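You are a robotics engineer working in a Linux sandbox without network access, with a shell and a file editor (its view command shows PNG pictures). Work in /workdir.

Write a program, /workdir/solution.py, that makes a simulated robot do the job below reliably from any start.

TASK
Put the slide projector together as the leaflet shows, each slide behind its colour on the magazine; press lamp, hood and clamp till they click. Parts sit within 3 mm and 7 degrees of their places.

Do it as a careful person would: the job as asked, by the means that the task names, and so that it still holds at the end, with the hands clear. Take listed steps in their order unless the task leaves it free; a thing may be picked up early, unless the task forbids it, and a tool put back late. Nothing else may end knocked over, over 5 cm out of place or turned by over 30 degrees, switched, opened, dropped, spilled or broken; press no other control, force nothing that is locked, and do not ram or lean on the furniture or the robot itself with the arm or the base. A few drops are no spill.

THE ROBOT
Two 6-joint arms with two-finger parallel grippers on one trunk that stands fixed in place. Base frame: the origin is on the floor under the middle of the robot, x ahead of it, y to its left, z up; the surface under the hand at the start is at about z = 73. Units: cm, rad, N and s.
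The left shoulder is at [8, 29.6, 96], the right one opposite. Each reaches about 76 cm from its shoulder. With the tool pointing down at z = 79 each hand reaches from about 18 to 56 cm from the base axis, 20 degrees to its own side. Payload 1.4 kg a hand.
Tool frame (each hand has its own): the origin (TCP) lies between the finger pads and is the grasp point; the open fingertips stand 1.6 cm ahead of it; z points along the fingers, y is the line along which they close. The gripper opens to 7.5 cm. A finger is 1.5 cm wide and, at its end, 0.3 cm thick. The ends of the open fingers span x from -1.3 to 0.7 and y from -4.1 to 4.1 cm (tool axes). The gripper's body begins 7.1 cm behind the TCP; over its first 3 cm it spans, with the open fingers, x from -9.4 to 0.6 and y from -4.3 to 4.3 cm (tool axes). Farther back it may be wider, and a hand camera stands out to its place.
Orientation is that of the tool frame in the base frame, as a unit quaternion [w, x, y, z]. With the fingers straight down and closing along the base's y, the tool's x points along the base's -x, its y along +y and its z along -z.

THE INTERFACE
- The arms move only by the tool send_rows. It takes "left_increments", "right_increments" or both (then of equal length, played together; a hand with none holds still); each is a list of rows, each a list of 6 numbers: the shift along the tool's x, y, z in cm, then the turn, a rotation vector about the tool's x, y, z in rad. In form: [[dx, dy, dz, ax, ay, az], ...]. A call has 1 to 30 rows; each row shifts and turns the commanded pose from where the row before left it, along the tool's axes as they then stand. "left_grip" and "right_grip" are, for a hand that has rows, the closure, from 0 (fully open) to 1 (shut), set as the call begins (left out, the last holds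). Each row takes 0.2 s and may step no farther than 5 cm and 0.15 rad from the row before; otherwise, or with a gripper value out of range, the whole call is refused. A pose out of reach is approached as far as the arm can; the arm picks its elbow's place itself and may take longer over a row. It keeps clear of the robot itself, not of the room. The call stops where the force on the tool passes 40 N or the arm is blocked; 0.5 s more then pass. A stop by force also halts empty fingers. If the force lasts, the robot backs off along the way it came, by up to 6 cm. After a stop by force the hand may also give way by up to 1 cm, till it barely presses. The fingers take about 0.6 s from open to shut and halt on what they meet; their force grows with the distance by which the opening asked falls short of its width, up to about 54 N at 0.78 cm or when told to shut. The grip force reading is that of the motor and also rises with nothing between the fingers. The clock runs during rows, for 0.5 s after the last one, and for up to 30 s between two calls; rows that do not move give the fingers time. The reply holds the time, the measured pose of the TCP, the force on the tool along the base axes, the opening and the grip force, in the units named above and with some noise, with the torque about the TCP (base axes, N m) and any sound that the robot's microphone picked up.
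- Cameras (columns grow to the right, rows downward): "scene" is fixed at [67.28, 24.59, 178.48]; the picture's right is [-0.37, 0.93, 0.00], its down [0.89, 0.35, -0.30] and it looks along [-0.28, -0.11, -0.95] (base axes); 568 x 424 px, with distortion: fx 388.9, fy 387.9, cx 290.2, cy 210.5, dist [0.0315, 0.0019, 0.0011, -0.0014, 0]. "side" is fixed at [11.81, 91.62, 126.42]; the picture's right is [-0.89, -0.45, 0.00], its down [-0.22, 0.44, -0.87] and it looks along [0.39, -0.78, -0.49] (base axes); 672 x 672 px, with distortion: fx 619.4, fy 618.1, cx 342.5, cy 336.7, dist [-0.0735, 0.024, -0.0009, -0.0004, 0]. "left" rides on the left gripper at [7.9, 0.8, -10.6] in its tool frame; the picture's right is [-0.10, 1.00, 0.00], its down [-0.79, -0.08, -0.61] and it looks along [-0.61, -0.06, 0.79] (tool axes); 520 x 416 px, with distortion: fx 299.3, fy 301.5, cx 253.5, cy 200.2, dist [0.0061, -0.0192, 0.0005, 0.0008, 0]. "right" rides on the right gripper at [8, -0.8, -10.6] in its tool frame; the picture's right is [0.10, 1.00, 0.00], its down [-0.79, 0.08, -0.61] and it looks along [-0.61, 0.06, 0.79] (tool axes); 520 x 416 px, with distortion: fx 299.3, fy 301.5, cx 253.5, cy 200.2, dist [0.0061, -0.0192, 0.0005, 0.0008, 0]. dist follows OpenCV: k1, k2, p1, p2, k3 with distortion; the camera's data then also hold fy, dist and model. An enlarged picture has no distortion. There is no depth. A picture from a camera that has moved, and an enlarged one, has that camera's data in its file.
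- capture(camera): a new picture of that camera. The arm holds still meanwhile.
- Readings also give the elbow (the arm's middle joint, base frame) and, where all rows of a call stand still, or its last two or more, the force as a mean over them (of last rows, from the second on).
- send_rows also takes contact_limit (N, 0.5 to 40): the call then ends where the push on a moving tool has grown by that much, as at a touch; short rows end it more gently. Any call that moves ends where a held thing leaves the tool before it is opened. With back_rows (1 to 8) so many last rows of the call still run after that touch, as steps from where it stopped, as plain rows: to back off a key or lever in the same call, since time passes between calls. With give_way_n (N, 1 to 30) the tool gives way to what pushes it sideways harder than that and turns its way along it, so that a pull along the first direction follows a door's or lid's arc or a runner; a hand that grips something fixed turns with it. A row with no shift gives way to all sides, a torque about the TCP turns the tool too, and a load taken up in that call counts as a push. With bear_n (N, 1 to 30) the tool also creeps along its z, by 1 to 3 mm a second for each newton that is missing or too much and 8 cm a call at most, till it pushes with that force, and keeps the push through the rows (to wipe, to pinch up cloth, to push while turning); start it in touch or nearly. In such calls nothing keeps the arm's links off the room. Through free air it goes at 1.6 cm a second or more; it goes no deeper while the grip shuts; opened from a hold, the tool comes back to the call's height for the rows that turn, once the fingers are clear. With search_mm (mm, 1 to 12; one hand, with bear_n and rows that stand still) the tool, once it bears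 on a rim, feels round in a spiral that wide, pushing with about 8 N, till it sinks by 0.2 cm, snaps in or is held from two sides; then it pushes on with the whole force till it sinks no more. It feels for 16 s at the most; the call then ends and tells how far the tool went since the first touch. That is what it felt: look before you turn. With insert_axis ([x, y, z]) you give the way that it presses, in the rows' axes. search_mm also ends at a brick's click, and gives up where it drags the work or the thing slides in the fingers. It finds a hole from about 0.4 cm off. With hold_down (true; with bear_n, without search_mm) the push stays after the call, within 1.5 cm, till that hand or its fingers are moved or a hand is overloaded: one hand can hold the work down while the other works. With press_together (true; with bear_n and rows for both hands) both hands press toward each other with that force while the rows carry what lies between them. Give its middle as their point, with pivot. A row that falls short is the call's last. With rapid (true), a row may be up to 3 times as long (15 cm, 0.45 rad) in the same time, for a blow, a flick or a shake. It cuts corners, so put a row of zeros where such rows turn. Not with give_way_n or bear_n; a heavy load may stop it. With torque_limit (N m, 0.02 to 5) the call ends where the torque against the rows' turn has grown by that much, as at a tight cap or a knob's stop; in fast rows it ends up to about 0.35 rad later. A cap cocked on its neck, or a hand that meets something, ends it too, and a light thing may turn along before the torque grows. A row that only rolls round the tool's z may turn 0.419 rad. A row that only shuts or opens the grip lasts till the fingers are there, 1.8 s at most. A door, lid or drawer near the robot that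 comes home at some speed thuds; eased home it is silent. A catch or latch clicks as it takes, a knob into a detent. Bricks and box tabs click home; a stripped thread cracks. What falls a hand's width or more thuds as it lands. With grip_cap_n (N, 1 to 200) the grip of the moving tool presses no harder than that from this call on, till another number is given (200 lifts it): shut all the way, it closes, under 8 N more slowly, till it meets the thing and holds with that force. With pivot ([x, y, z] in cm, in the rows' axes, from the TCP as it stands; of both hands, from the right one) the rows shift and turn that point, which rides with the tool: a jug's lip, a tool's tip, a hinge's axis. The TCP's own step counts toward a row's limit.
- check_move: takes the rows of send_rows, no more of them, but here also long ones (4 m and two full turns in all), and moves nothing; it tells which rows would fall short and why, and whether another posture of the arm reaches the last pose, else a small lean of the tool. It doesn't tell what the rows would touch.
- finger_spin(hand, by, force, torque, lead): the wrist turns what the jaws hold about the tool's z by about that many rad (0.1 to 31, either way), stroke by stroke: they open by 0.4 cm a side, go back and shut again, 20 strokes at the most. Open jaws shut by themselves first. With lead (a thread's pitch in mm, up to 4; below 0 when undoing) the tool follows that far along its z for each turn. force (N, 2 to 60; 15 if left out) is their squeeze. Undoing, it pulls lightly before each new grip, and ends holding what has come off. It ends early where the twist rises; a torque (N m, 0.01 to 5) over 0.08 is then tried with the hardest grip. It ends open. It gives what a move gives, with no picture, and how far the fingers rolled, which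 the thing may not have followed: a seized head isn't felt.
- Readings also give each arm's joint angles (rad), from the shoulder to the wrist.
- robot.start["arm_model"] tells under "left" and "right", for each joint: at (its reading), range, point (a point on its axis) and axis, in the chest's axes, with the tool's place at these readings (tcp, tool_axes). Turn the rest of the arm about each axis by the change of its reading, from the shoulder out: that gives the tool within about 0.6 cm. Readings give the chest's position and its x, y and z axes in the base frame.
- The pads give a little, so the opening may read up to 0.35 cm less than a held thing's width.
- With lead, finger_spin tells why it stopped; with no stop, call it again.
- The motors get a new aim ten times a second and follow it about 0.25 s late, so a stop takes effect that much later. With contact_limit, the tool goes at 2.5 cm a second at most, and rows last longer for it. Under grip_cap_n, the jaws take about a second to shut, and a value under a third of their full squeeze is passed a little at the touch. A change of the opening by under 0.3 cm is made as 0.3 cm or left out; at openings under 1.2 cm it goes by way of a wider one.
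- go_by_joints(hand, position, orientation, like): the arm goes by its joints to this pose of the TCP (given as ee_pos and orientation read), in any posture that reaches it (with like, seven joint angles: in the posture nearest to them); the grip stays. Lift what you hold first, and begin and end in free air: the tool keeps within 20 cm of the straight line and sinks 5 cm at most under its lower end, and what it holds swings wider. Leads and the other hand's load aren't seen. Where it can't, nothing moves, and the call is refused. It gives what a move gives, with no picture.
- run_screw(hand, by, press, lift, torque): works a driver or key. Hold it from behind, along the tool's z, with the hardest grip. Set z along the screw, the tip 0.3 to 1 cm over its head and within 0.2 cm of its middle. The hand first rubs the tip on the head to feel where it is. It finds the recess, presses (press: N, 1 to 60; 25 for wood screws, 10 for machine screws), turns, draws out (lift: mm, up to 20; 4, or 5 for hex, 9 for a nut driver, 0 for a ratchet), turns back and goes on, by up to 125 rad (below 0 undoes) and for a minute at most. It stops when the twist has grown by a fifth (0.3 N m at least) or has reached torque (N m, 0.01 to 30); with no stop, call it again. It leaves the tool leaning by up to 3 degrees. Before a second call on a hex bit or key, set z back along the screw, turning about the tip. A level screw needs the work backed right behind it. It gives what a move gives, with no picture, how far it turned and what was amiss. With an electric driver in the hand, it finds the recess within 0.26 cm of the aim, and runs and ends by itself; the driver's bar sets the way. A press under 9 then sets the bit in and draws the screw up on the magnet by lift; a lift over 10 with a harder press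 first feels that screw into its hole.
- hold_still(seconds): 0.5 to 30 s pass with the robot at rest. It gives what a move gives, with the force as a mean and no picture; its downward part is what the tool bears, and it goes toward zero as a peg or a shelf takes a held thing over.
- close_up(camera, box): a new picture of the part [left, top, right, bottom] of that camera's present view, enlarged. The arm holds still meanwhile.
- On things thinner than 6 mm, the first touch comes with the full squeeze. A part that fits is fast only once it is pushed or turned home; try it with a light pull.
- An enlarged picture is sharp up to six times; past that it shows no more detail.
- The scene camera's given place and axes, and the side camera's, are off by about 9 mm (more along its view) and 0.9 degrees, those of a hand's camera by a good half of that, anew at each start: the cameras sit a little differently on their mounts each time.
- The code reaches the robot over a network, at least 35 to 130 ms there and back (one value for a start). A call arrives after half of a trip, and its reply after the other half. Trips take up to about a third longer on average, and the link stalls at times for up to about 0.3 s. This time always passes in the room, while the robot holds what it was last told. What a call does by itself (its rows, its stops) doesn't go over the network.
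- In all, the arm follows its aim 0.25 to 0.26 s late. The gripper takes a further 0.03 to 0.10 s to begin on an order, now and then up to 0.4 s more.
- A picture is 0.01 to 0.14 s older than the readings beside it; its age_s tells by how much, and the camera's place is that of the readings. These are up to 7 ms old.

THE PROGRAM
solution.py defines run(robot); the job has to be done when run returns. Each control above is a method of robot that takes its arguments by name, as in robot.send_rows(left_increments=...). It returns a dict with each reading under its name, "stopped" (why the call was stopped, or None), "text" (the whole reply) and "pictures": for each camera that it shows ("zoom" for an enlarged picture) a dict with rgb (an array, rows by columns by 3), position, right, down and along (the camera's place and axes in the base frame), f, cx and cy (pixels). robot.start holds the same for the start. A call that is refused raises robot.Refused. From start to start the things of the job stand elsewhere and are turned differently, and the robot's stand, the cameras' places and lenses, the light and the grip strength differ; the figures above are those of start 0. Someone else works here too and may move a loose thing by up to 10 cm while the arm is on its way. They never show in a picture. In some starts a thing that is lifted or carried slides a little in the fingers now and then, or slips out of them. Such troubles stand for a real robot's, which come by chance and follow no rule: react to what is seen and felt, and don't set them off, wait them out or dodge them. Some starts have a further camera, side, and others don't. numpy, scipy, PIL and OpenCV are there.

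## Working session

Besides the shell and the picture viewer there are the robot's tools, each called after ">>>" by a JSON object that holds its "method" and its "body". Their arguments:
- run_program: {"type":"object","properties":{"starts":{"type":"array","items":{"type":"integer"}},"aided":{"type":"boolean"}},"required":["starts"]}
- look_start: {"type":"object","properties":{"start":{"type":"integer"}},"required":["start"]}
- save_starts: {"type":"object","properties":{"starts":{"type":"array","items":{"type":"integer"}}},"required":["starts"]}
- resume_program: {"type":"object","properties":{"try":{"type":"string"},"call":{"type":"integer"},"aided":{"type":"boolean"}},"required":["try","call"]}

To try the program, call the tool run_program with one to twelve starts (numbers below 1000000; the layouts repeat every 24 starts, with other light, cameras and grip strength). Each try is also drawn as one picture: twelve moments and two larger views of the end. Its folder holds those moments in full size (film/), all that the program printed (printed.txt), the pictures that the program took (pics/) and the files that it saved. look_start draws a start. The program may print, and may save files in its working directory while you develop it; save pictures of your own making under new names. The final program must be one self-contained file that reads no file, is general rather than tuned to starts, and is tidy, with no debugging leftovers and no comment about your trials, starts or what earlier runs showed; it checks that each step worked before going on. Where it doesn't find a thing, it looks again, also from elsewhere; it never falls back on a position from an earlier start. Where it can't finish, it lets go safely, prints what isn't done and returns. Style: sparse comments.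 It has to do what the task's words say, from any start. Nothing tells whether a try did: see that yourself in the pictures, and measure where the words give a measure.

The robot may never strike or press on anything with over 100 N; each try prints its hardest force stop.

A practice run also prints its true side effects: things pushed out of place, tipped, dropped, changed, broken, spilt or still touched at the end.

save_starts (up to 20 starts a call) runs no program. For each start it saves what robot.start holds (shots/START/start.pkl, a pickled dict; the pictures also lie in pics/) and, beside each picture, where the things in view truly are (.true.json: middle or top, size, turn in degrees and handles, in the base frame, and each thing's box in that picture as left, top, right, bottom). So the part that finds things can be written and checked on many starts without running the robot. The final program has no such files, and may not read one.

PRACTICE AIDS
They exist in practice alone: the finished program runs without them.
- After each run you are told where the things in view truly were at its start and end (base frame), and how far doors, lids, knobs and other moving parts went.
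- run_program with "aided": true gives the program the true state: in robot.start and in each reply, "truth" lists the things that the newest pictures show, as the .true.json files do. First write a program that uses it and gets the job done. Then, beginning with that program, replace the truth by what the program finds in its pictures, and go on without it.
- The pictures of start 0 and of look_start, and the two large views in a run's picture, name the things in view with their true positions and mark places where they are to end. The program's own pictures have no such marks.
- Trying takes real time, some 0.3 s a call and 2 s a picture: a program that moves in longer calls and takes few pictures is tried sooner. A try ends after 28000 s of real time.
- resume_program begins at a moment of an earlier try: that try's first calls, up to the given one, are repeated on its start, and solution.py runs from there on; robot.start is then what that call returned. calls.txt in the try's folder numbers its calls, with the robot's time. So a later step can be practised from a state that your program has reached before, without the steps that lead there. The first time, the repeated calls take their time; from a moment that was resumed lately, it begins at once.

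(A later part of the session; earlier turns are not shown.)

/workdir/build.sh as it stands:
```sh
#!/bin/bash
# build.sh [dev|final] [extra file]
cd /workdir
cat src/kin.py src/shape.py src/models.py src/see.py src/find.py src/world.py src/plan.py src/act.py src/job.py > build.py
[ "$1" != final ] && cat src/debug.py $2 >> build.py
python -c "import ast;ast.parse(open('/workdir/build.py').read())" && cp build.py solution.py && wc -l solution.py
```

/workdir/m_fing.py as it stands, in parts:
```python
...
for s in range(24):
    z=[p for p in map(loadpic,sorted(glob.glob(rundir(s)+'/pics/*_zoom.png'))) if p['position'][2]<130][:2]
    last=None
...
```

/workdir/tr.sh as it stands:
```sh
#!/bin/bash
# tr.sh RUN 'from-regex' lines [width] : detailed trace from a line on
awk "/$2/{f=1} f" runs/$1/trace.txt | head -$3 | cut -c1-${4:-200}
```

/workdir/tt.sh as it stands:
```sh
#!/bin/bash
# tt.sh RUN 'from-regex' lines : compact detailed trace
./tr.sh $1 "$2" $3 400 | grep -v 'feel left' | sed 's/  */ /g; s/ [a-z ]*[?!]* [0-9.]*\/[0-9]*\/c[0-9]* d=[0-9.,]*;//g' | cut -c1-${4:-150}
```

>>> {"method": "run_program", "body": {"starts": [232,233,234,235,236,237,238,239,240,241]}}

```text
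start 232: the program ran to its end; ended at 1441 s after 679 calls; force stops 0; side effects: none; picture: runs/056_start232/film.png
truly, at the start (base frame, cm): slide projector middle [49.9, -0.3, 77.8], turned -92.0 degrees; lamp mirror middle [39.0, 37.5, 76.3], turned -90.0 degrees; condenser middle [50.3, 35.6, 76.3], turned 5.0 degrees; heat filter middle [39.0, 22.5, 76.3], turned -90.0 degrees; condenser middle [44.1, 44.6, 73.7], turned -161.0 degrees; projection lens middle [59.4, -25.1, 76.3], turned -93.0 degrees; slide magazine middle [49.2, -28.8, 75.1], turned -93.0 degrees; green slide middle [39.3, -27.9, 76.3], turned -93.0 degrees; red slide middle [39.8, -18.9, 76.3], turned -93.0 degrees; white slide middle [38.7, -36.9, 76.3], turned -93.0 degrees; blue slide middle [39.1, -30.9, 76.3], turned -93.0 degrees; yellow slide middle [39.4, -24.9, 76.3], turned -93.0 degrees; purple slide middle [38.9, -33.9, 76.3], turned -93.0 degrees; orange slide middle [39.6, -21.9, 76.3], turned -93.0 degrees; projector lamp middle [57.9, 15.3, 74.1], turned 127.0 degrees; lamp hood middle [65.5, 31.5, 78.0], turned -98.0 degrees
truly, at the end (base frame, cm): slide projector middle [42.5, -2.2, 77.8], turned -87.0 degrees; lamp mirror middle [45.9, 9.0, 79.3], turned -86.0 degrees; condenser middle [46.2, 3.0, 79.3], turned 93.0 degrees; heat filter middle [46.3, 0.8, 79.3], turned -87.0 degrees; condenser middle [46.5, -1.4, 79.3], turned -87.0 degrees; projection lens middle [47.1, -10.9, 79.3], turned -86.0 degrees; slide magazine middle [37.8, -4.2, 77.3], turned -87.0 degrees; green slide middle [37.6, 1.0, 78.9], turned -87.0 degrees; red slide middle [37.7, -0.4, 78.9], turned -87.0 degrees; white slide middle [37.7, -2.0, 78.9], turned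 -88.0 degrees; blue slide middle [37.8, -3.4, 78.9], turned -87.0 degrees; yellow slide middle [37.9, -4.9, 78.9], turned -87.0 degrees; purple slide middle [38.0, -6.4, 78.9], turned -87.0 degrees; orange slide middle [38.1, -7.9, 78.9], turned -87.0 degrees; projector lamp middle [46.0, 6.1, 79.0], turned -17.0 degrees; lamp hood middle [46.2, 3.8, 80.3], turned -86.0 degrees
the fingers did not close on the hood
the fingers did not close on the hood
the fingers did not close on the hood
The projector is put together.

start 233: the program ran to its end; ended at 1273 s after 635 calls; force stops 0; side effects: none; picture: runs/056_start233/film.png
truly, at the start (base frame, cm): slide projector middle [53.3, 8.3, 77.8], turned -93.0 degrees; lamp mirror middle [37.8, 48.1, 76.3], turned -88.0 degrees; condenser middle [51.9, 49.9, 76.3], turned 55.0 degrees; heat filter middle [38.3, 33.1, 76.3], turned -88.0 degrees; condenser middle [53.6, 37.4, 76.3], turned 118.0 degrees; projection lens middle [59.0, -14.1, 76.3], turned -90.0 degrees; slide magazine middle [49.0, -18.3, 75.1], turned -90.0 degrees; green slide middle [39.0, -18.0, 76.3], turned -90.0 degrees; red slide middle [39.0, -9.0, 76.3], turned -90.0 degrees; white slide middle [39.0, -27.0, 76.3], turned -90.0 degrees; blue slide middle [39.0, -21.0, 76.3], turned -90.0 degrees; yellow slide middle [39.0, -15.0, 76.3], turned -90.0 degrees; purple slide middle [39.0, -24.0, 76.3], turned -90.0 degrees; orange slide middle [39.0, -12.0, 76.3], turned -90.0 degrees; projector lamp middle [35.5, 27.2, 74.1], turned -97.0 degrees; lamp hood middle [64.8, 43.2, 78.0], turned 9.0 degrees
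truly, at the end (base frame, cm): slide projector middle [47.2, 7.6, 77.8], turned -93.0 degrees; lamp mirror middle [51.8, 18.4, 79.3], turned -93.0 degrees; condenser middle [51.5, 12.4, 79.3], turned 87.0 degrees; heat filter middle [51.3, 10.1, 79.3], turned -93.0 degrees; condenser middle [51.2, 8.0, 79.3], turned 87.0 degrees; projection lens middle [50.7, -1.6, 79.3], turned -93.0 degrees; slide magazine middle [42.3, 6.1, 77.3], turned -93.0 degrees; green slide middle [42.6, 11.5, 78.9], turned -93.0 degrees; red slide middle [42.5, 9.9, 78.9], turned -93.0 degrees; white slide middle [42.4, 8.4, 78.9], turned -93.0 degrees; blue slide middle [42.3, 6.9, 78.9], turned -93.0 degrees; yellow slide middle [42.3, 5.4, 78.9], turned -93.0 degrees; purple slide middle [42.2, 4.0, 78.9], turned -93.0 degrees; orange slide middle [42.1, 2.4, 78.9], turned -93.0 degrees; projector lamp middle [51.7, 15.4, 79.0], turned 5.0 degrees; lamp hood middle [51.5, 13.1, 80.3], turned -93.0 degrees
The projector is put together.

start 234: the program ran to its end; ended at 1510 s after 730 calls; force stops 0; side effects: none; picture: runs/056_start234/film.png
truly, at the start (base frame, cm): slide projector middle [54.3, 16.0, 77.8], turned -92.0 degrees; lamp mirror middle [45.3, 51.1, 76.3], turned -87.0 degrees; condenser middle [59.8, 40.7, 76.3], turned 156.0 degrees; heat filter middle [46.0, 36.1, 76.3], turned -87.0 degrees; condenser middle [55.2, 58.7, 73.7], turned -128.0 degrees; projection lens middle [67.2, -3.8, 76.0], turned 114.0 degrees; slide magazine middle [52.6, -11.9, 75.1], turned -96.0 degrees; green slide middle [42.7, -10.6, 76.3], turned -96.0 degrees; red slide middle [43.6, -1.7, 76.3], turned -96.0 degrees; white slide middle [41.8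, -19.6, 76.3], turned -96.0 degrees; blue slide middle [42.4, -13.6, 76.3], turned -96.0 degrees; yellow slide middle [43.0, -7.6, 76.3], turned -96.0 degrees; purple slide middle [42.1, -16.6, 76.3], turned -96.0 degrees; orange slide middle [43.3, -4.6, 76.3], turned -96.0 degrees; projector lamp middle [52.1, 35.1, 74.9], turned -16.0 degrees; lamp hood middle [70.4, 46.1, 78.1], turned 103.0 degrees
truly, at the end (base frame, cm): slide projector middle [46.1, 15.2, 77.8], turned -91.0 degrees; lamp mirror middle [50.4, 26.0, 79.3], turned -91.0 degrees; condenser middle [50.2, 20.0, 79.3], turned 89.0 degrees; heat filter middle [50.2, 17.9, 79.3], turned -92.0 degrees; condenser middle [50.2, 15.6, 79.3], turned 88.0 degrees; projection lens middle [49.9, 6.1, 79.3], turned -91.0 degrees; slide magazine middle [41.3, 13.4, 77.3], turned -91.0 degrees; green slide middle [41.3, 18.7, 78.9], turned -91.0 degrees; red slide middle [41.3, 17.2, 78.9], turned -91.0 degrees; white slide middle [41.3, 15.7, 78.9], turned -91.0 degrees; blue slide middle [41.3, 14.2, 78.9], turned -91.0 degrees; yellow slide middle [41.3, 12.7, 78.9], turned -91.0 degrees; purple slide middle [41.2, 11.2, 78.9], turned -91.0 degrees; orange slide middle [41.2, 9.7, 78.9], turned -91.0 degrees; projector lamp middle [50.3, 23.2, 79.0], turned -151.0 degrees; lamp hood middle [50.3, 20.9, 80.3], turned -91.0 degrees
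the fingers did not close on the hood
the fingers did not close on the hood
the fingers did not close on the hood
The projector is put together.

start 235: the program ran to its end; ended at 1181 s after 604 calls; force stops 0; side effects: none; picture: runs/056_start235/film.png
truly, at the start (base frame, cm): slide projector middle [47.8, 4.4, 77.8], turned -95.0 degrees; lamp mirror middle [34.0, 42.5, 76.3], turned -90.0 degrees; condenser middle [56.4, 45.3, 76.3], turned -140.0 degrees; heat filter middle [34.0, 27.5, 76.3], turned -90.0 degrees; condenser middle [41.3, 46.5, 75.5], turned 88.0 degrees; projection lens middle [54.0, -19.1, 76.3], turned -90.0 degrees; slide magazine middle [44.0, -23.3, 75.1], turned -90.0 degrees; green slide middle [34.0, -23.0, 76.3], turned -90.0 degrees; red slide middle [34.0, -14.0, 76.3], turned -90.0 degrees; white slide middle [34.0, -32.0, 76.3], turned -90.0 degrees; blue slide middle [34.0, -26.0, 76.3], turned -90.0 degrees; yellow slide middle [34.0, -20.0, 76.3], turned -90.0 degrees; purple slide middle [34.0, -29.0, 76.3], turned -90.0 degrees; orange slide middle [34.0, -17.0, 76.3], turned -90.0 degrees; projector lamp middle [51.8, 19.2, 74.1], turned 75.0 degrees; lamp hood middle [61.6, 34.6, 77.9], turned 172.0 degrees
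truly, at the end (base frame, cm): slide projector middle [47.8, 4.4, 77.8], turned -95.0 degrees; lamp mirror middle [52.7, 15.0, 79.3], turned -95.0 degrees; condenser middle [52.2, 9.0, 79.3], turned -95.0 degrees; heat filter middle [52.0, 6.9, 79.3], turned -95.0 degrees; condenser middle [51.8, 4.7, 79.3], turned 85.0 degrees; projection lens middle [50.9, -4.9, 79.3], turned -95.0 degrees; slide magazine middle [42.9, 3.1, 77.3], turned -95.0 degrees; green slide middle [43.4, 8.4, 78.9], turned -95.0 degrees; red slide middle [43.2, 6.9, 78.9], turned -95.0 degrees; white slide middle [43.1, 5.4, 78.9], turned -95.0 degrees; blue slide middle [43.0, 3.9, 78.9], turned -95.0 degrees; yellow slide middle [42.9, 2.4, 78.9], turned -95.0 degrees; purple slide middle [42.7, 0.9, 78.9], turned -95.0 degrees; orange slide middle [42.5, -0.6, 78.9], turned -95.0 degrees; projector lamp middle [52.4, 12.2, 79.0], turned -66.0 degrees; lamp hood middle [52.2, 9.9, 80.3], turned -95.0 degrees
The projector is put together.

start 236: the program ran to its end; ended at 1641 s after 741 calls; force stops 0; side effects: none; picture: runs/056_start236/film.png
truly, at the start (base frame, cm): slide projector middle [54.2, 0.0, 77.8], turned 161.0 degrees; lamp mirror middle [44.0, 37.5, 76.3], turned -90.0 degrees; condenser middle [59.4, 41.7, 75.5], turned 93.0 degrees; heat filter middle [44.0, 22.5, 76.3], turned -90.0 degrees; condenser middle [51.7, 33.3, 76.3], turned -123.0 degrees; projection lens middle [63.9, -24.1, 76.3], turned -90.0 degrees; slide magazine middle [54.0, -28.3, 75.1], turned -90.0 degrees; green slide middle [44.0, -28.0, 76.3], turned -90.0 degrees; red slide middle [44.0, -19.0, 76.3], turned -90.0 degrees; white slide middle [44.0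, -37.0, 76.3], turned -90.0 degrees; blue slide middle [44.0, -31.0, 76.3], turned -90.0 degrees; yellow slide middle [44.0, -25.0, 76.3], turned -90.0 degrees; purple slide middle [44.0, -34.0, 76.3], turned -90.0 degrees; orange slide middle [44.0, -22.0, 76.3], turned -90.0 degrees; projector lamp middle [57.1, 15.9, 74.1], turned 150.0 degrees; lamp hood middle [64.3, 23.4, 78.1], turned -160.0 degrees
truly, at the end (base frame, cm): slide projector middle [50.0, -3.7, 77.8], turned 157.0 degrees; lamp mirror middle [58.6, -11.6, 79.3], turned 157.0 degrees; condenser middle [49.0, -7.6, 79.3], turned 157.0 degrees; heat filter middle [51.1, -8.5, 79.3], turned -23.0 degrees; condenser middle [53.1, -9.3, 79.3], turned 157.0 degrees; projection lens middle [40.2, -3.8, 79.3], turned 157.0 degrees; slide magazine middle [50.2, 1.4, 77.3], turned 157.0 degrees; green slide middle [55.0, -0.7, 78.9], turned -23.0 degrees; red slide middle [53.7, -0.1, 78.9], turned -23.0 degrees; white slide middle [52.3, 0.5, 78.9], turned -23.0 degrees; blue slide middle [50.9, 1.1, 78.9], turned -23.0 degrees; yellow slide middle [49.5, 1.7, 78.9], turned -23.0 degrees; purple slide middle [48.1, 2.3, 78.9], turned -23.0 degrees; orange slide middle [46.8, 2.9, 78.9], turned -23.0 degrees; projector lamp middle [55.9, -10.5, 79.0], turned 168.0 degrees; lamp hood middle [53.8, -9.6, 80.3], turned 157.0 degrees
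the lamp slipped out of the fingers
The projector is put together.

start 237: the program ran to its end; ended at 1629 s after 816 calls; force stops 0; side effects: none; picture: runs/056_start237/film.png
truly, at the start (base frame, cm): slide projector middle [51.2, 1.1, 77.8], turned -97.0 degrees; lamp mirror middle [39.9, 38.4, 76.3], turned -94.0 degrees; condenser middle [46.2, 37.9, 76.3], turned -6.0 degrees; heat filter middle [38.8, 23.4, 76.3], turned -94.0 degrees; condenser middle [46.6, 27.6, 76.3], turned 137.0 degrees; projection lens middle [58.0, -23.7, 76.3], turned -90.0 degrees; slide magazine middle [48.1, -27.9, 75.1], turned -90.0 degrees; green slide middle [38.1, -27.7, 76.3], turned -90.0 degrees; red slide middle [38.1, -18.7, 76.3], turned -90.0 degrees; white slide middle [38.1, -36.7, 76.3], turned -90.0 degrees; blue slide middle [38.1, -30.7, 76.3], turned -90.0 degrees; yellow slide middle [38.1, -24.7, 76.3], turned -90.0 degrees; purple slide middle [38.1, -33.7, 76.3], turned -90.0 degrees; orange slide middle [38.1, -21.7, 76.3], turned -90.0 degrees; projector lamp middle [54.3, 23.9, 74.9], turned 124.0 degrees; lamp hood middle [62.0, 28.5, 78.1], turned -103.0 degrees
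truly, at the end (base frame, cm): slide projector middle [45.4, 3.0, 77.8], turned -81.0 degrees; lamp mirror middle [47.6, 14.5, 79.3], turned -81.0 degrees; condenser middle [49.3, 4.2, 79.3], turned -81.0 degrees; heat filter middle [49.0, 6.4, 79.3], turned -81.0 degrees; condenser middle [48.6, 8.5, 79.3], turned 99.0 degrees; projection lens middle [50.8, -5.3, 79.3], turned -81.0 degrees; slide magazine middle [40.9, 0.5, 77.3], turned -81.0 degrees; green slide middle [40.0, 5.7, 78.9], turned -81.0 degrees; red slide middle [40.3, 4.2, 78.9], turned -81.0 degrees; white slide middle [40.5, 2.7, 78.9], turned -80.0 degrees; blue slide middle [40.8, 1.3, 78.9], turned -81.0 degrees; yellow slide middle [41.1, -0.2, 78.9], turned -80.0 degrees; purple slide middle [41.3, -1.7, 78.9], turned -80.0 degrees; orange slide middle [41.5, -3.2, 78.9], turned -80.0 degrees; projector lamp middle [48.1, 11.6, 79.0], turned 75.0 degrees; lamp hood middle [48.4, 9.3, 80.3], turned -81.0 degrees
the fingers met something at the hood
the hood is not where it was
the hood has moved
the fingers met something at the hood
the hood has moved
the fingers met something at the hood
the fingers met something at the hood
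the fingers met something at the hood
the hood has moved
the lens is not where it was
The projector is put together.

start 238: the program ran to its end; ended at 1745 s after 812 calls; force stops 0; side effects: none; picture: runs/056_start238/film.png
truly, at the start (base frame, cm): slide projector middle [62.5, 2.4, 77.8], turned -97.0 degrees; lamp mirror middle [49.0, 37.5, 76.3], turned -90.0 degrees; condenser middle [48.6, 43.6, 73.7], turned 6.0 degrees; heat filter middle [49.0, 22.5, 76.3], turned -90.0 degrees; condenser middle [61.1, 43.8, 73.8], turned 90.0 degrees; projection lens middle [77.8, -7.6, 75.2], turned 159.0 degrees; slide magazine middle [59.0, -28.3, 75.1], turned -90.0 degrees; green slide middle [49.0, -28.0, 76.3], turned -90.0 degrees; red slide middle [49.0, -19.0, 76.3], turned -90.0 degrees; white slide middle [49.0, -37.0, 76.3], turned -90.0 degrees; blue slide middle [49.0, -31.0, 76.3], turned -90.0 degrees; yellow slide middle [49.0, -25.0, 76.3], turned -90.0 degrees; purple slide middle [49.0, -34.0, 76.3], turned -90.0 degrees; orange slide middle [49.0, -22.0, 76.3], turned -90.0 degrees; projector lamp middle [51.6, 25.5, 74.9], turned 91.0 degrees; lamp hood middle [74.2, 30.6, 78.1], turned 42.0 degrees
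truly, at the end (base frame, cm): slide projector middle [47.1, 2.0, 77.8], turned -87.0 degrees; lamp mirror middle [50.6, 13.1, 79.3], turned -87.0 degrees; condenser middle [51.1, 2.7, 79.3], turned -87.0 degrees; heat filter middle [51.0, 4.9, 79.3], turned -87.0 degrees; condenser middle [50.9, 7.1, 79.3], turned 93.0 degrees; projection lens middle [51.5, -6.9, 79.3], turned -87.0 degrees; slide magazine middle [42.4, 0.0, 77.3], turned -87.0 degrees; green slide middle [42.2, 5.3, 78.9], turned -87.0 degrees; red slide middle [42.3, 3.8, 78.9], turned -87.0 degrees; white slide middle [42.3, 2.3, 78.9], turned -87.0 degrees; blue slide middle [42.4, 0.8, 78.9], turned -87.0 degrees; yellow slide middle [42.4, -0.7, 78.9], turned -87.0 degrees; purple slide middle [42.5, -2.2, 78.9], turned -87.0 degrees; orange slide middle [42.6, -3.7, 78.9], turned -87.0 degrees; projector lamp middle [50.7, 10.2, 79.0], turned -146.0 degrees; lamp hood middle [50.8, 7.9, 80.3], turned -87.0 degrees
the condenser 1 is not where it was
the fingers met something at the condenser 1
the condenser 2 is not where it was
the condenser 2 is not where it was
there is no way to take the lens
The projector is put together.

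start 239: the program ran to its end; ended at 1394 s after 665 calls; force stops 0; side effects: none; picture: runs/056_start239/film.png
truly, at the start (base frame, cm): slide projector middle [55.0, 11.3, 77.8], turned -172.0 degrees; lamp mirror middle [44.7, 46.3, 76.3], turned -93.0 degrees; condenser middle [58.2, 37.1, 76.3], turned -164.0 degrees; heat filter middle [44.0, 31.3, 76.3], turned -93.0 degrees; condenser middle [54.0, 48.8, 76.3], turned 52.0 degrees; projection lens middle [64.2, -12.6, 76.3], turned -92.0 degrees; slide magazine middle [54.1, -16.4, 75.1], turned -92.0 degrees; green slide middle [44.1, -15.7, 76.3], turned -92.0 degrees; red slide middle [44.5, -6.7, 76.3], turned -92.0 degrees; white slide middle [43.8, -24.7, 76.3], turned -92.0 degrees; blue slide middle [44.0, -18.7, 76.3], turned -92.0 degrees; yellow slide middle [44.2, -12.7, 76.3], turned -92.0 degrees; purple slide middle [43.9, -21.7, 76.3], turned -92.0 degrees; orange slide middle [44.4, -9.7, 76.3], turned -92.0 degrees; projector lamp middle [54.1, 33.3, 76.8], turned -93.0 degrees; lamp hood middle [66.4, 38.0, 78.1], turned 93.0 degrees
truly, at the end (base frame, cm): slide projector middle [49.1, 14.9, 77.8], turned -165.0 degrees; lamp mirror middle [60.7, 14.0, 79.3], turned -165.0 degrees; condenser middle [54.9, 12.4, 79.3], turned -165.0 degrees; heat filter middle [52.9, 11.8, 79.3], turned -165.0 degrees; condenser middle [50.7, 11.2, 79.3], turned 16.0 degrees; projection lens middle [41.5, 8.9, 79.3], turned -165.0 degrees; slide magazine middle [46.1, 19.1, 77.3], turned -165.0 degrees; green slide middle [51.2, 20.4, 78.9], turned -165.0 degrees; red slide middle [49.8, 20.0, 78.9], turned -165.0 degrees; white slide middle [48.3, 19.7, 78.9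], turned -165.0 degrees; blue slide middle [46.9, 19.3, 78.9], turned -165.0 degrees; yellow slide middle [45.5, 18.9, 78.9], turned -165.0 degrees; purple slide middle [43.9, 18.5, 78.9], turned -165.0 degrees; orange slide middle [42.5, 18.1, 78.9], turned -165.0 degrees; projector lamp middle [57.9, 13.2, 79.0], turned -56.0 degrees; lamp hood middle [55.7, 12.6, 80.3], turned -165.0 degrees
The projector is put together.

start 240: the program ran to its end; ended at 1511 s after 703 calls; force stops 0; side effects: none; picture: runs/056_start240/film.png
truly, at the start (base frame, cm): slide projector middle [50.6, 14.5, 77.8], turned -94.0 degrees; lamp mirror middle [39.3, 53.4, 76.3], turned -93.0 degrees; condenser middle [49.9, 51.7, 76.3], turned 49.0 degrees; heat filter middle [38.6, 38.4, 76.3], turned -93.0 degrees; condenser middle [44.2, 51.8, 76.3], turned 1.0 degrees; projection lens middle [57.4, -8.5, 76.3], turned -91.0 degrees; slide magazine middle [47.4, -12.6, 75.1], turned -91.0 degrees; green slide middle [37.4, -12.2, 76.3], turned -91.0 degrees; red slide middle [37.5, -3.2, 76.3], turned -91.0 degrees; white slide middle [37.3, -21.2, 76.3], turned -91.0 degrees; blue slide middle [37.4, -15.2, 76.3], turned -91.0 degrees; yellow slide middle [37.5, -9.2, 76.3], turned -91.0 degrees; purple slide middle [37.4, -18.2, 76.3], turned -91.0 degrees; orange slide middle [37.5, -6.2, 76.3], turned -91.0 degrees; projector lamp middle [61.5, 29.6, 74.1], turned 106.0 degrees; lamp hood middle [58.4, 47.9, 78.1], turned -93.0 degrees
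truly, at the end (base frame, cm): slide projector middle [41.1, 12.8, 77.8], turned -94.0 degrees; lamp mirror middle [45.8, 23.5, 79.3], turned -94.0 degrees; condenser middle [45.4, 17.5, 79.3], turned 87.0 degrees; heat filter middle [45.3, 15.3, 79.3], turned -94.0 degrees; condenser middle [45.1, 13.1, 79.3], turned -93.0 degrees; projection lens middle [44.6, 3.5, 79.3], turned -94.0 degrees; slide magazine middle [36.3, 11.3, 77.3], turned -93.0 degrees; green slide middle [36.6, 16.6, 78.9], turned -93.0 degrees; red slide middle [36.5, 15.1, 78.9], turned -93.0 degrees; white slide middle [36.4, 13.6, 78.9], turned -93.0 degrees; blue slide middle [36.3, 12.1, 78.9], turned -93.0 degrees; yellow slide middle [36.3, 10.6, 78.9], turned -93.0 degrees; purple slide middle [36.1, 9.1, 78.9], turned -93.0 degrees; orange slide middle [36.1, 7.6, 78.9], turned -93.0 degrees; projector lamp middle [45.6, 20.6, 79.0], turned 24.0 degrees; lamp hood middle [45.5, 18.3, 80.3], turned -94.0 degrees
the projector is not where it was
the clamp slipped out of the fingers
The projector is put together.

start 241: the program ran to its end; ended at 1289 s after 648 calls; force stops 0; side effects: none; picture: runs/056_start241/film.png
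truly, at the start (base frame, cm): slide projector middle [49.2, 12.1, 77.8], turned -98.0 degrees; lamp mirror middle [37.9, 47.2, 76.3], turned -89.0 degrees; condenser middle [46.8, 39.5, 76.3], turned 70.0 degrees; heat filter middle [38.2, 32.2, 76.3], turned -89.0 degrees; condenser middle [48.4, 54.8, 73.7], turned -66.0 degrees; projection lens middle [58.3, -3.9, 75.2], turned -157.0 degrees; slide magazine middle [49.0, -18.3, 75.1], turned -90.0 degrees; green slide middle [39.0, -18.0, 76.3], turned -90.0 degrees; red slide middle [39.0, -9.0, 76.3], turned -90.0 degrees; white slide middle [39.0, -27.0, 76.3], turned -90.0 degrees; blue slide middle [39.0, -21.0, 76.3], turned -90.0 degrees; yellow slide middle [39.0, -15.0, 76.3], turned -90.0 degrees; purple slide middle [39.0, -24.0, 76.3], turned -90.0 degrees; orange slide middle [39.0, -12.0, 76.3], turned -90.0 degrees; projector lamp middle [48.4, 29.7, 74.9], turned 92.0 degrees; lamp hood middle [59.4, 36.4, 78.1], turned -87.0 degrees
truly, at the end (base frame, cm): slide projector middle [42.1, 11.1, 77.8], turned -98.0 degrees; lamp mirror middle [47.6, 21.5, 79.3], turned -98.0 degrees; condenser middle [46.8, 15.5, 79.3], turned 82.0 degrees; heat filter middle [46.5, 13.3, 79.3], turned -98.0 degrees; condenser middle [46.2, 11.1, 79.3], turned -98.0 degrees; projection lens middle [44.9, 1.7, 79.3], turned -98.0 degrees; slide magazine middle [37.2, 10.1, 77.3], turned -98.0 degrees; green slide middle [37.9, 15.3, 78.9], turned -98.0 degrees; red slide middle [37.7, 13.8, 78.9], turned -98.0 degrees; white slide middle [37.5, 12.3, 78.9], turned -98.0 degrees; blue slide middle [37.3, 10.9, 78.9], turned -98.0 degrees; yellow slide middle [37.1, 9.3, 78.9], turned -98.0 degrees; purple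 slide middle [36.9, 7.9, 78.9], turned -98.0 degrees; orange slide middle [36.7, 6.4, 78.9], turned -98.0 degrees; projector lamp middle [47.2, 18.6, 79.0], turned 99.0 degrees; lamp hood middle [46.9, 16.3, 80.3], turned -98.0 degrees
the condenser 2 is not where it was
The projector is put together.
```

```bash
cd /workdir; cp solution.py solution_056.py; cat sheet.py; ls runs/056_start232 runs/056_start232/film; ls runs/056_start232/pics | tail -5; ls runs/056_start232/pics | wc -l
```

```text
# sheet.py RUN t0 t1 cols width: the program's pictures between two robot times -> v/a.png
import sys,cv2,os,json,numpy as np
run,t0,t1,cols,w=sys.argv[1],float(sys.argv[2]),float(sys.argv[3]),int(sys.argv[4]),int(sys.argv[5]); ims=[]; prev=''
for l in open(f'runs/{run}/calls.txt'):
    n,t,_,name=l.split()[:4]; f=f'runs/{run}/pics/{int(n):03d}_zoom.png'
    if name!='close_up': prev=name
    if t0<=float(t)<=t1 and os.path.exists(f) and prev!='capture':
        ims.append(cv2.putText(cv2.resize(cv2.imread(f),(w,w*4//5),interpolation=cv2.INTER_AREA),n,(3,14),0,.5,(0,255,255)))
print(len(ims)); ims+=[ims[0]*0]*(-len(ims)%cols); cv2.imwrite('v/a.png',np.vstack([np.hstack(ims[k:k+cols]) for k in range(0,len(ims),cols)]))
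runs/056_start232:
calls.txt
film
film.png
pics
printed.txt
solution.py

runs/056_start232/film:
00_0s.png
01_57s.png
02_101s.png
03_180s.png
04_253s.png
05_395s.png
06_548s.png
07_723s.png
08_848s.png
09_1047s.png
10_1224s.png
11_1441s.png
732_zoom.png
733_zoom.json
733_zoom.png
736_zoom.json
736_zoom.png
536
```

```bash
cd /workdir && cat > last.py <<'E'
# last.py RUN k... : for each start of a run, the k-th last enlarged pictures -> v/a.png
import sys,glob,cv2,numpy as np
run=sys.argv[1]; ks=[int(k) for k in sys.argv[2:]]; ims=[]
for d in sorted(glob.glob(f'runs/{run}_start*')):
    fs=sorted(glob.glob(d+'/pics/*_zoom.png'),key=lambda f:int(f.split('/')[-1].split('_')[0]))
    for k in ks:
        ims.append(cv2.putText(cv2.resize(cv2.imread(fs[-k]),(360,288),interpolation=cv2.INTER_AREA),d.split('start')[1],(3,16),0,.6,(0,255,255),2))
c=4; ims+=[ims[0]*0]*(-len(ims)%c); cv2.imwrite('v/a.png',np.vstack([np.hstack(ims[k:k+c]) for k in range(0,len(ims),c)]))
E
python last.py 056 17 18
```

```text
(no output)
```

View /workdir/v/a.png

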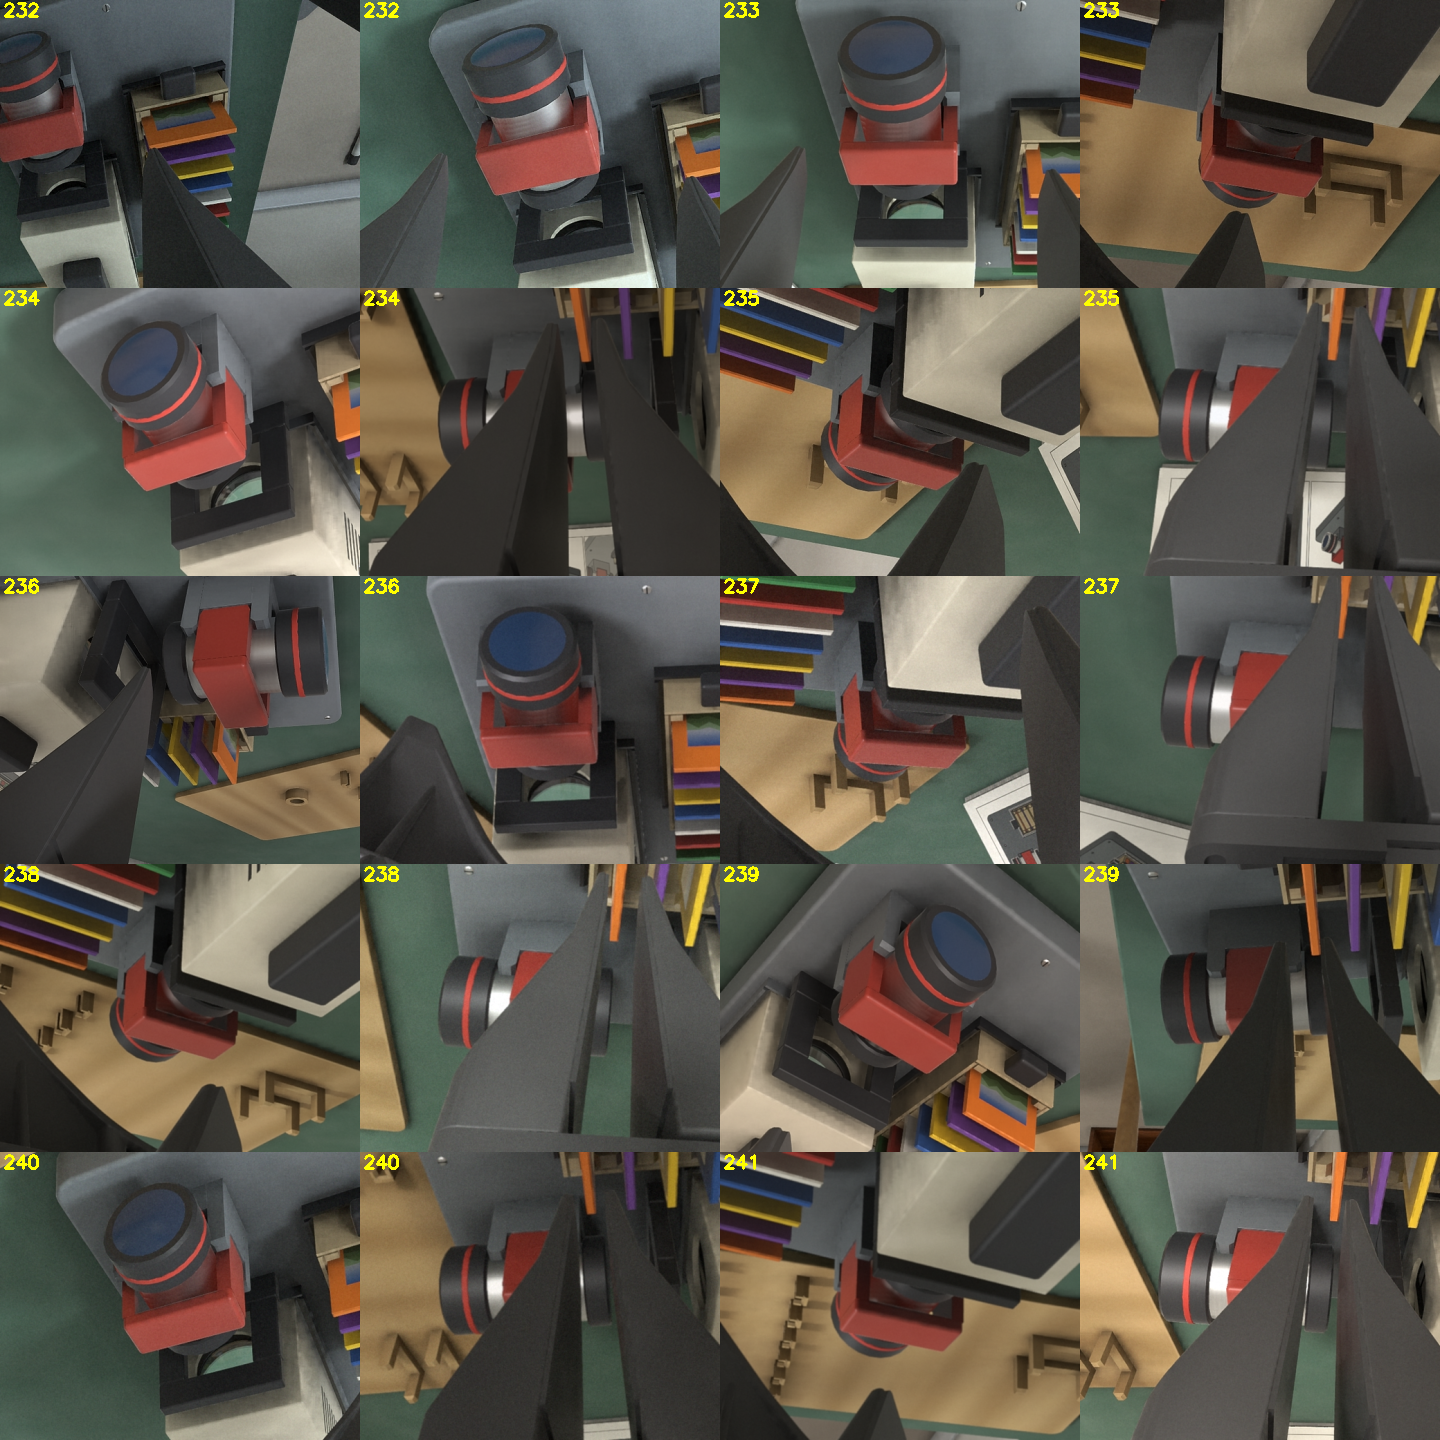

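```bash
cd /workdir; grep -n capture runs/056_start232/calls.txt | head -20; echo; grep -n capture runs/056_start234/calls.txt | head -20; echo;  grep -n capture runs/056_start237/calls.txt | head -30
```

```text
3:3 8.5 s capture
241:241 547.7 s capture
262:262 597.7 s capture
284:284 649.4 s capture

3:3 8.8 s capture
216:216 463.9 s capture
237:237 511.0 s capture
264:264 567.5 s capture
283:283 607.9 s capture

3:3 8.9 s capture
255:255 524.7 s capture
278:278 571.9 s capture
296:296 615.2 s capture
312:312 648.0 s capture
335:335 706.4 s capture
350:350 740.6 s capture
366:366 765.6 s capture
393:393 829.7 s capture
411:411 870.4 s capture
429:429 914.1 s capture
500:500 1067.6 s capture
```

```bash
cd /workdir && python sheet.py 056_start232 490 730 6 250
```

```text
25
```

View /workdir/v/a.png

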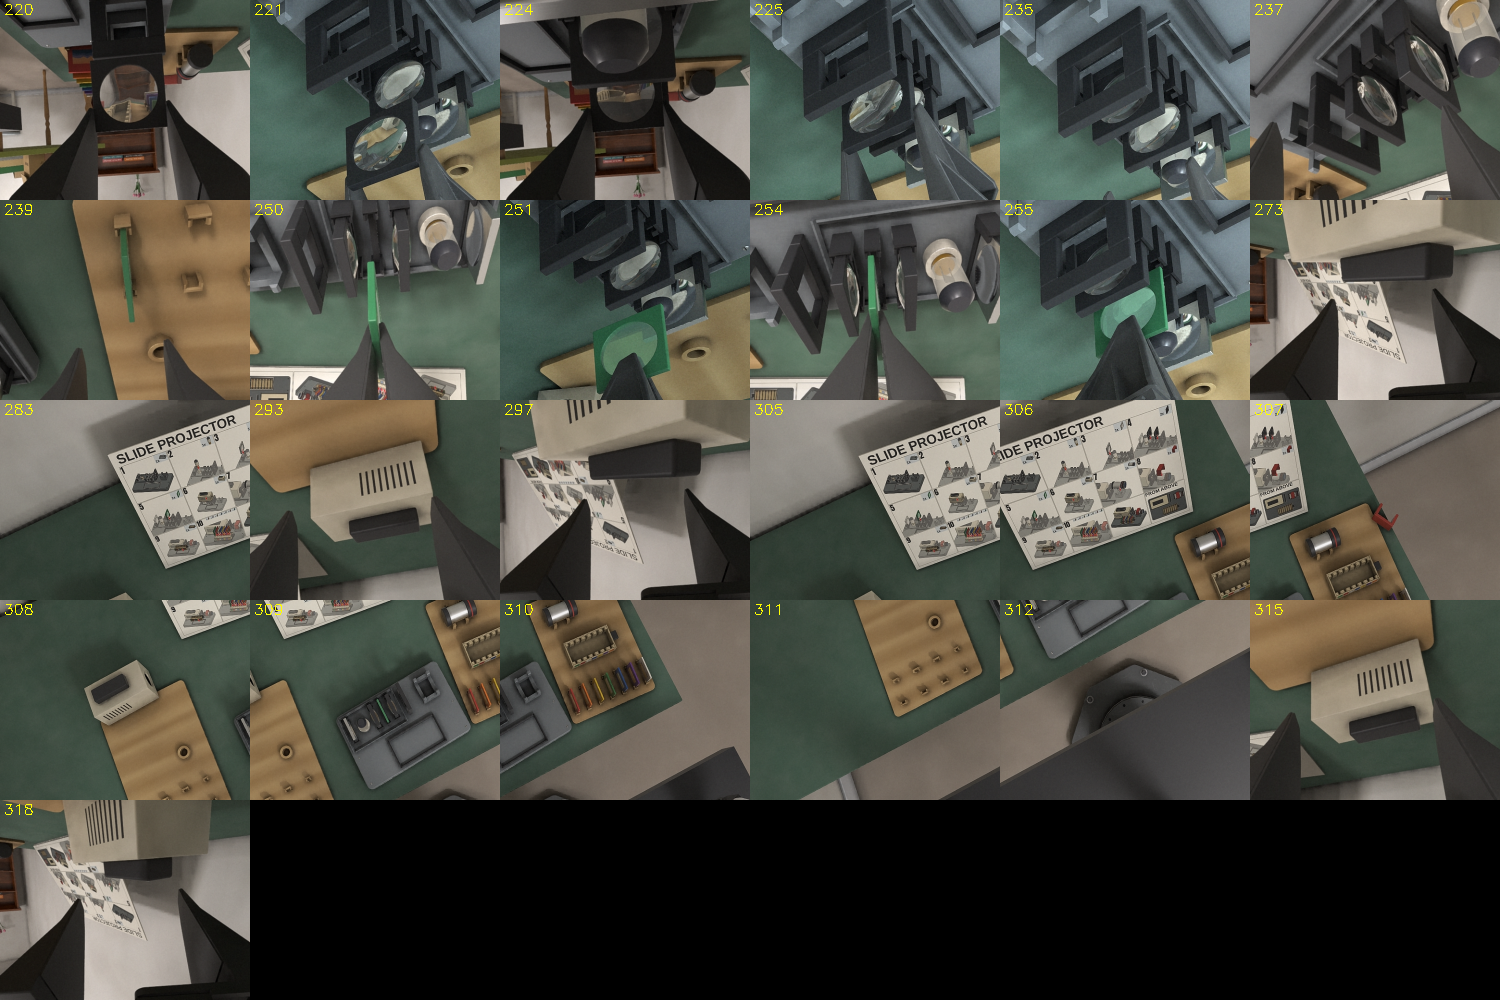

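```bash
cd /workdir && ./build.sh dev
```

```text
2821 solution.py
```

>>> {"method": "run_program", "body": {"starts": [232,234,237,238]}}

```text
start 232: the program ran to its end; ended at 1316 s after 633 calls; force stops 0; side effects: none; picture: runs/057_start232/film.png
truly, at the start (base frame, cm): slide projector middle [49.9, -0.3, 77.8], turned -92.0 degrees; lamp mirror middle [39.0, 37.5, 76.3], turned -90.0 degrees; condenser middle [50.3, 35.6, 76.3], turned 5.0 degrees; heat filter middle [39.0, 22.5, 76.3], turned -90.0 degrees; condenser middle [44.1, 44.6, 73.7], turned -161.0 degrees; projection lens middle [59.4, -25.1, 76.3], turned -93.0 degrees; slide magazine middle [49.2, -28.8, 75.1], turned -93.0 degrees; green slide middle [39.3, -27.9, 76.3], turned -93.0 degrees; red slide middle [39.8, -18.9, 76.3], turned -93.0 degrees; white slide middle [38.7, -36.9, 76.3], turned -93.0 degrees; blue slide middle [39.1, -30.9, 76.3], turned -93.0 degrees; yellow slide middle [39.4, -24.9, 76.3], turned -93.0 degrees; purple slide middle [38.9, -33.9, 76.3], turned -93.0 degrees; orange slide middle [39.6, -21.9, 76.3], turned -93.0 degrees; projector lamp middle [57.9, 15.3, 74.1], turned 127.0 degrees; lamp hood middle [65.5, 31.5, 78.0], turned -98.0 degrees
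truly, at the end (base frame, cm): slide projector middle [49.1, -0.1, 77.8], turned -91.0 degrees; lamp mirror middle [53.2, 10.8, 79.3], turned -91.0 degrees; condenser middle [53.2, 4.8, 79.3], turned 89.0 degrees; heat filter middle [53.1, 2.6, 79.3], turned -91.0 degrees; condenser middle [53.1, 0.4, 79.3], turned -91.0 degrees; projection lens middle [52.9, -9.2, 79.3], turned -91.0 degrees; slide magazine middle [44.3, -1.8, 77.3], turned -91.0 degrees; green slide middle [44.4, 3.5, 78.9], turned -91.0 degrees; red slide middle [44.4, 1.9, 78.9], turned -91.0 degrees; white slide middle [44.3, 0.4, 78.9], turned -91.0 degrees; blue slide middle [44.3, -1.1, 78.9], turned -91.0 degrees; yellow slide middle [44.3, -2.6, 78.9], turned -91.0 degrees; purple slide middle [44.2, -4.0, 78.9], turned -91.0 degrees; orange slide middle [44.2, -5.6, 78.9], turned -91.0 degrees; projector lamp middle [53.2, 7.9, 79.0], turned -10.0 degrees; lamp hood middle [53.1, 5.6, 80.3], turned -91.0 degrees
the fingers did not close on the hood
found hood[66.1 32.6 77.5] missing []
the fingers did not close on the hood
found hood[66.8 33.2 77.5] missing []
The projector is put together.
cpu 129 calls 633

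start 234: the program ran to its end; ended at 1673 s after 782 calls; force stops 0; side effects: none; picture: runs/057_start234/film.png
truly, at the start (base frame, cm): slide projector middle [54.3, 16.0, 77.8], turned -92.0 degrees; lamp mirror middle [45.3, 51.1, 76.3], turned -87.0 degrees; condenser middle [59.8, 40.7, 76.3], turned 156.0 degrees; heat filter middle [46.0, 36.1, 76.3], turned -87.0 degrees; condenser middle [55.2, 58.7, 73.7], turned -128.0 degrees; projection lens middle [67.2, -3.8, 76.0], turned 114.0 degrees; slide magazine middle [52.6, -11.9, 75.1], turned -96.0 degrees; green slide middle [42.7, -10.6, 76.3], turned -96.0 degrees; red slide middle [43.6, -1.7, 76.3], turned -96.0 degrees; white slide middle [41.8, -19.6, 76.3], turned -96.0 degrees; blue slide middle [42.4, -13.6, 76.3], turned -96.0 degrees; yellow slide middle [43.0, -7.6, 76.3], turned -96.0 degrees; purple slide middle [42.1, -16.6, 76.3], turned -96.0 degrees; orange slide middle [43.3, -4.6, 76.3], turned -96.0 degrees; projector lamp middle [52.1, 35.1, 74.9], turned -16.0 degrees; lamp hood middle [70.4, 46.1, 78.1], turned 103.0 degrees
truly, at the end (base frame, cm): slide projector middle [45.7, 15.1, 77.8], turned -90.0 degrees; lamp mirror middle [49.8, 26.0, 79.3], turned -90.0 degrees; condenser middle [49.8, 20.0, 79.3], turned 90.0 degrees; heat filter middle [49.7, 17.9, 79.3], turned -91.0 degrees; condenser middle [49.7, 15.6, 79.3], turned 90.0 degrees; projection lens middle [49.6, 6.1, 79.3], turned -90.0 degrees; slide magazine middle [40.9, 13.3, 77.3], turned -90.0 degrees; green slide middle [40.9, 18.6, 78.9], turned -90.0 degrees; red slide middle [40.9, 17.1, 78.9], turned -90.0 degrees; white slide middle [40.9, 15.6, 78.9], turned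 -90.0 degrees; blue slide middle [40.9, 14.1, 78.9], turned -90.0 degrees; yellow slide middle [40.9, 12.5, 78.9], turned -90.0 degrees; purple slide middle [40.9, 11.1, 78.9], turned -90.0 degrees; orange slide middle [40.9, 9.6, 78.9], turned -90.0 degrees; projector lamp middle [49.8, 23.2, 79.0], turned -149.0 degrees; lamp hood middle [49.7, 20.9, 80.3], turned -90.0 degrees
the fingers did not close on the hood
found missing []
the fingers did not close on the hood
found hood[72.4 45.2 77.8] missing []
shove hood F=5.5 [72.4 45.2 78. ] to [63.9 45.7 78. ] by -15
found hood[71.3 45.1 78. ] missing []
the fingers did not close on the lens
found lens[72.   1.8 75.1] missing []
found lens[71.5  7.4 75.2] missing []
The projector is put together.
cpu 183 calls 782

start 237: the program ran to its end; ended at 1228 s after 627 calls; force stops 0; side effects: none; picture: runs/057_start237/film.png
truly, at the start (base frame, cm): slide projector middle [51.2, 1.1, 77.8], turned -97.0 degrees; lamp mirror middle [39.9, 38.4, 76.3], turned -94.0 degrees; condenser middle [46.2, 37.9, 76.3], turned -6.0 degrees; heat filter middle [38.8, 23.4, 76.3], turned -94.0 degrees; condenser middle [46.6, 27.6, 76.3], turned 137.0 degrees; projection lens middle [58.0, -23.7, 76.3], turned -90.0 degrees; slide magazine middle [48.1, -27.9, 75.1], turned -90.0 degrees; green slide middle [38.1, -27.7, 76.3], turned -90.0 degrees; red slide middle [38.1, -18.7, 76.3], turned -90.0 degrees; white slide middle [38.1, -36.7, 76.3], turned -90.0 degrees; blue slide middle [38.1, -30.7, 76.3], turned -90.0 degrees; yellow slide middle [38.1, -24.7, 76.3], turned -90.0 degrees; purple slide middle [38.1, -33.7, 76.3], turned -90.0 degrees; orange slide middle [38.1, -21.7, 76.3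], turned -90.0 degrees; projector lamp middle [54.3, 23.9, 74.9], turned 124.0 degrees; lamp hood middle [62.0, 28.5, 78.1], turned -103.0 degrees
truly, at the end (base frame, cm): slide projector middle [44.2, 0.8, 77.8], turned -92.0 degrees; lamp mirror middle [48.6, 11.7, 79.3], turned -92.0 degrees; condenser middle [48.3, 1.3, 79.3], turned -92.0 degrees; heat filter middle [48.3, 3.5, 79.3], turned -92.0 degrees; condenser middle [48.4, 5.7, 79.3], turned 88.0 degrees; projection lens middle [47.9, -8.3, 79.3], turned -92.0 degrees; slide magazine middle [39.4, -0.8, 77.3], turned -92.0 degrees; green slide middle [39.6, 4.5, 78.9], turned -91.0 degrees; red slide middle [39.5, 3.1, 78.9], turned -92.0 degrees; white slide middle [39.5, 1.6, 78.9], turned -92.0 degrees; blue slide middle [39.4, 0.0, 78.9], turned -92.0 degrees; yellow slide middle [39.4, -1.5, 78.9], turned -91.0 degrees; purple slide middle [39.3, -3.0, 78.9], turned -91.0 degrees; orange slide middle [39.3, -4.5, 78.9], turned -91.0 degrees; projector lamp middle [48.5, 8.8, 79.0], turned 169.0 degrees; lamp hood middle [48.5, 6.5, 80.3], turned -92.0 degrees
shove hood F=0.0 [62.5 28.1 78.2] to [59.6 18.8 78.2] by -6
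found hood[60.  19.  78.1] missing []
the lens is not where it was
21.6  76.3] yellow[ 38.  -24.6  76.3] green[ 37.9 -27.6  76.3] blue[ 37.9 -30.6  76.3] purple[ 37.9 -33.6  76.3] white[ 37.9 -36.6  76.3] lens[ 57.9 -23.8  76.3] magazine[ 47.9 -27.9  75.2] missing []
The projector is put together.
cpu 113 calls 627

start 238: the program ran to its end; ended at 1531 s after 741 calls; force stops 0; side effects: none; picture: runs/057_start238/film.png
truly, at the start (base frame, cm): slide projector middle [62.5, 2.4, 77.8], turned -97.0 degrees; lamp mirror middle [49.0, 37.5, 76.3], turned -90.0 degrees; condenser middle [48.6, 43.6, 73.7], turned 6.0 degrees; heat filter middle [49.0, 22.5, 76.3], turned -90.0 degrees; condenser middle [61.1, 43.8, 73.8], turned 90.0 degrees; projection lens middle [77.8, -7.6, 75.2], turned 159.0 degrees; slide magazine middle [59.0, -28.3, 75.1], turned -90.0 degrees; green slide middle [49.0, -28.0, 76.3], turned -90.0 degrees; red slide middle [49.0, -19.0, 76.3], turned -90.0 degrees; white slide middle [49.0, -37.0, 76.3], turned -90.0 degrees; blue slide middle [49.0, -31.0, 76.3], turned -90.0 degrees; yellow slide middle [49.0, -25.0, 76.3], turned -90.0 degrees; purple slide middle [49.0, -34.0, 76.3], turned -90.0 degrees; orange slide middle [49.0, -22.0, 76.3], turned -90.0 degrees; projector lamp middle [51.6, 25.5, 74.9], turned 91.0 degrees; lamp hood middle [74.2, 30.6, 78.1], turned 42.0 degrees
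truly, at the end (base frame, cm): slide projector middle [47.7, 3.2, 77.8], turned -91.0 degrees; lamp mirror middle [51.9, 14.1, 79.3], turned -91.0 degrees; condenser middle [51.7, 3.7, 79.3], turned -91.0 degrees; heat filter middle [51.8, 5.9, 79.3], turned -91.0 degrees; condenser middle [51.8, 8.1, 79.3], turned 89.0 degrees; projection lens middle [51.5, -5.8, 79.3], turned -91.0 degrees; slide magazine middle [42.9, 1.5, 77.3], turned -91.0 degrees; green slide middle [43.0, 6.8, 78.9], turned -91.0 degrees; red slide middle [43.0, 5.3, 78.9], turned -91.0 degrees; white slide middle [43.0, 3.8, 78.9], turned -91.0 degrees; blue slide middle [42.9, 2.3, 78.9], turned -91.0 degrees; yellow slide middle [42.9, 0.9, 78.9], turned -91.0 degrees; purple slide middle [42.9, -0.6, 78.9], turned -91.0 degrees; orange slide middle [42.9, -2.1, 78.9], turned -91.0 degrees; projector lamp middle [51.8, 11.2, 79.0], turned 98.0 degrees; lamp hood middle [51.8, 8.9, 80.3], turned -91.0 degrees
shove lens F=3.5 [77.5 -7.8 75.2] to [ 73.  -15.6  75.2] by 0
found lens[77.5 -7.7 75.2] missing []
shove lens F=3.5 [77.7 -7.7 74.8] to [ 77.  -11.7  74.8] by 0
found lens[78.  -9.5 75.1] missing []
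shove lens F=3.5 [78.1 -9.6 75.1] to [ 74.1 -16.5  75.1] by 0
found lens[ 75.1 -14.3  75.2] missing []
The projector is put together.
cpu 152 calls 741
```

```bash
cd /workdir && grep -n 'did not close' runs/057_start232/trace.txt runs/057_start234/trace.txt | cut -c1-150; ./tt.sh 057_start232 'approach.*hood' 60 190
```

```text
runs/057_start232/trace.txt:332:the fingers did not close on the hood
runs/057_start232/trace.txt:358:the fingers did not close on the hood
runs/057_start234/trace.txt:298:the fingers did not close on the hood
runs/057_start234/trace.txt:323:the fingers did not close on the hood
runs/057_start234/trace.txt:491:the fingers did not close on the lens
```

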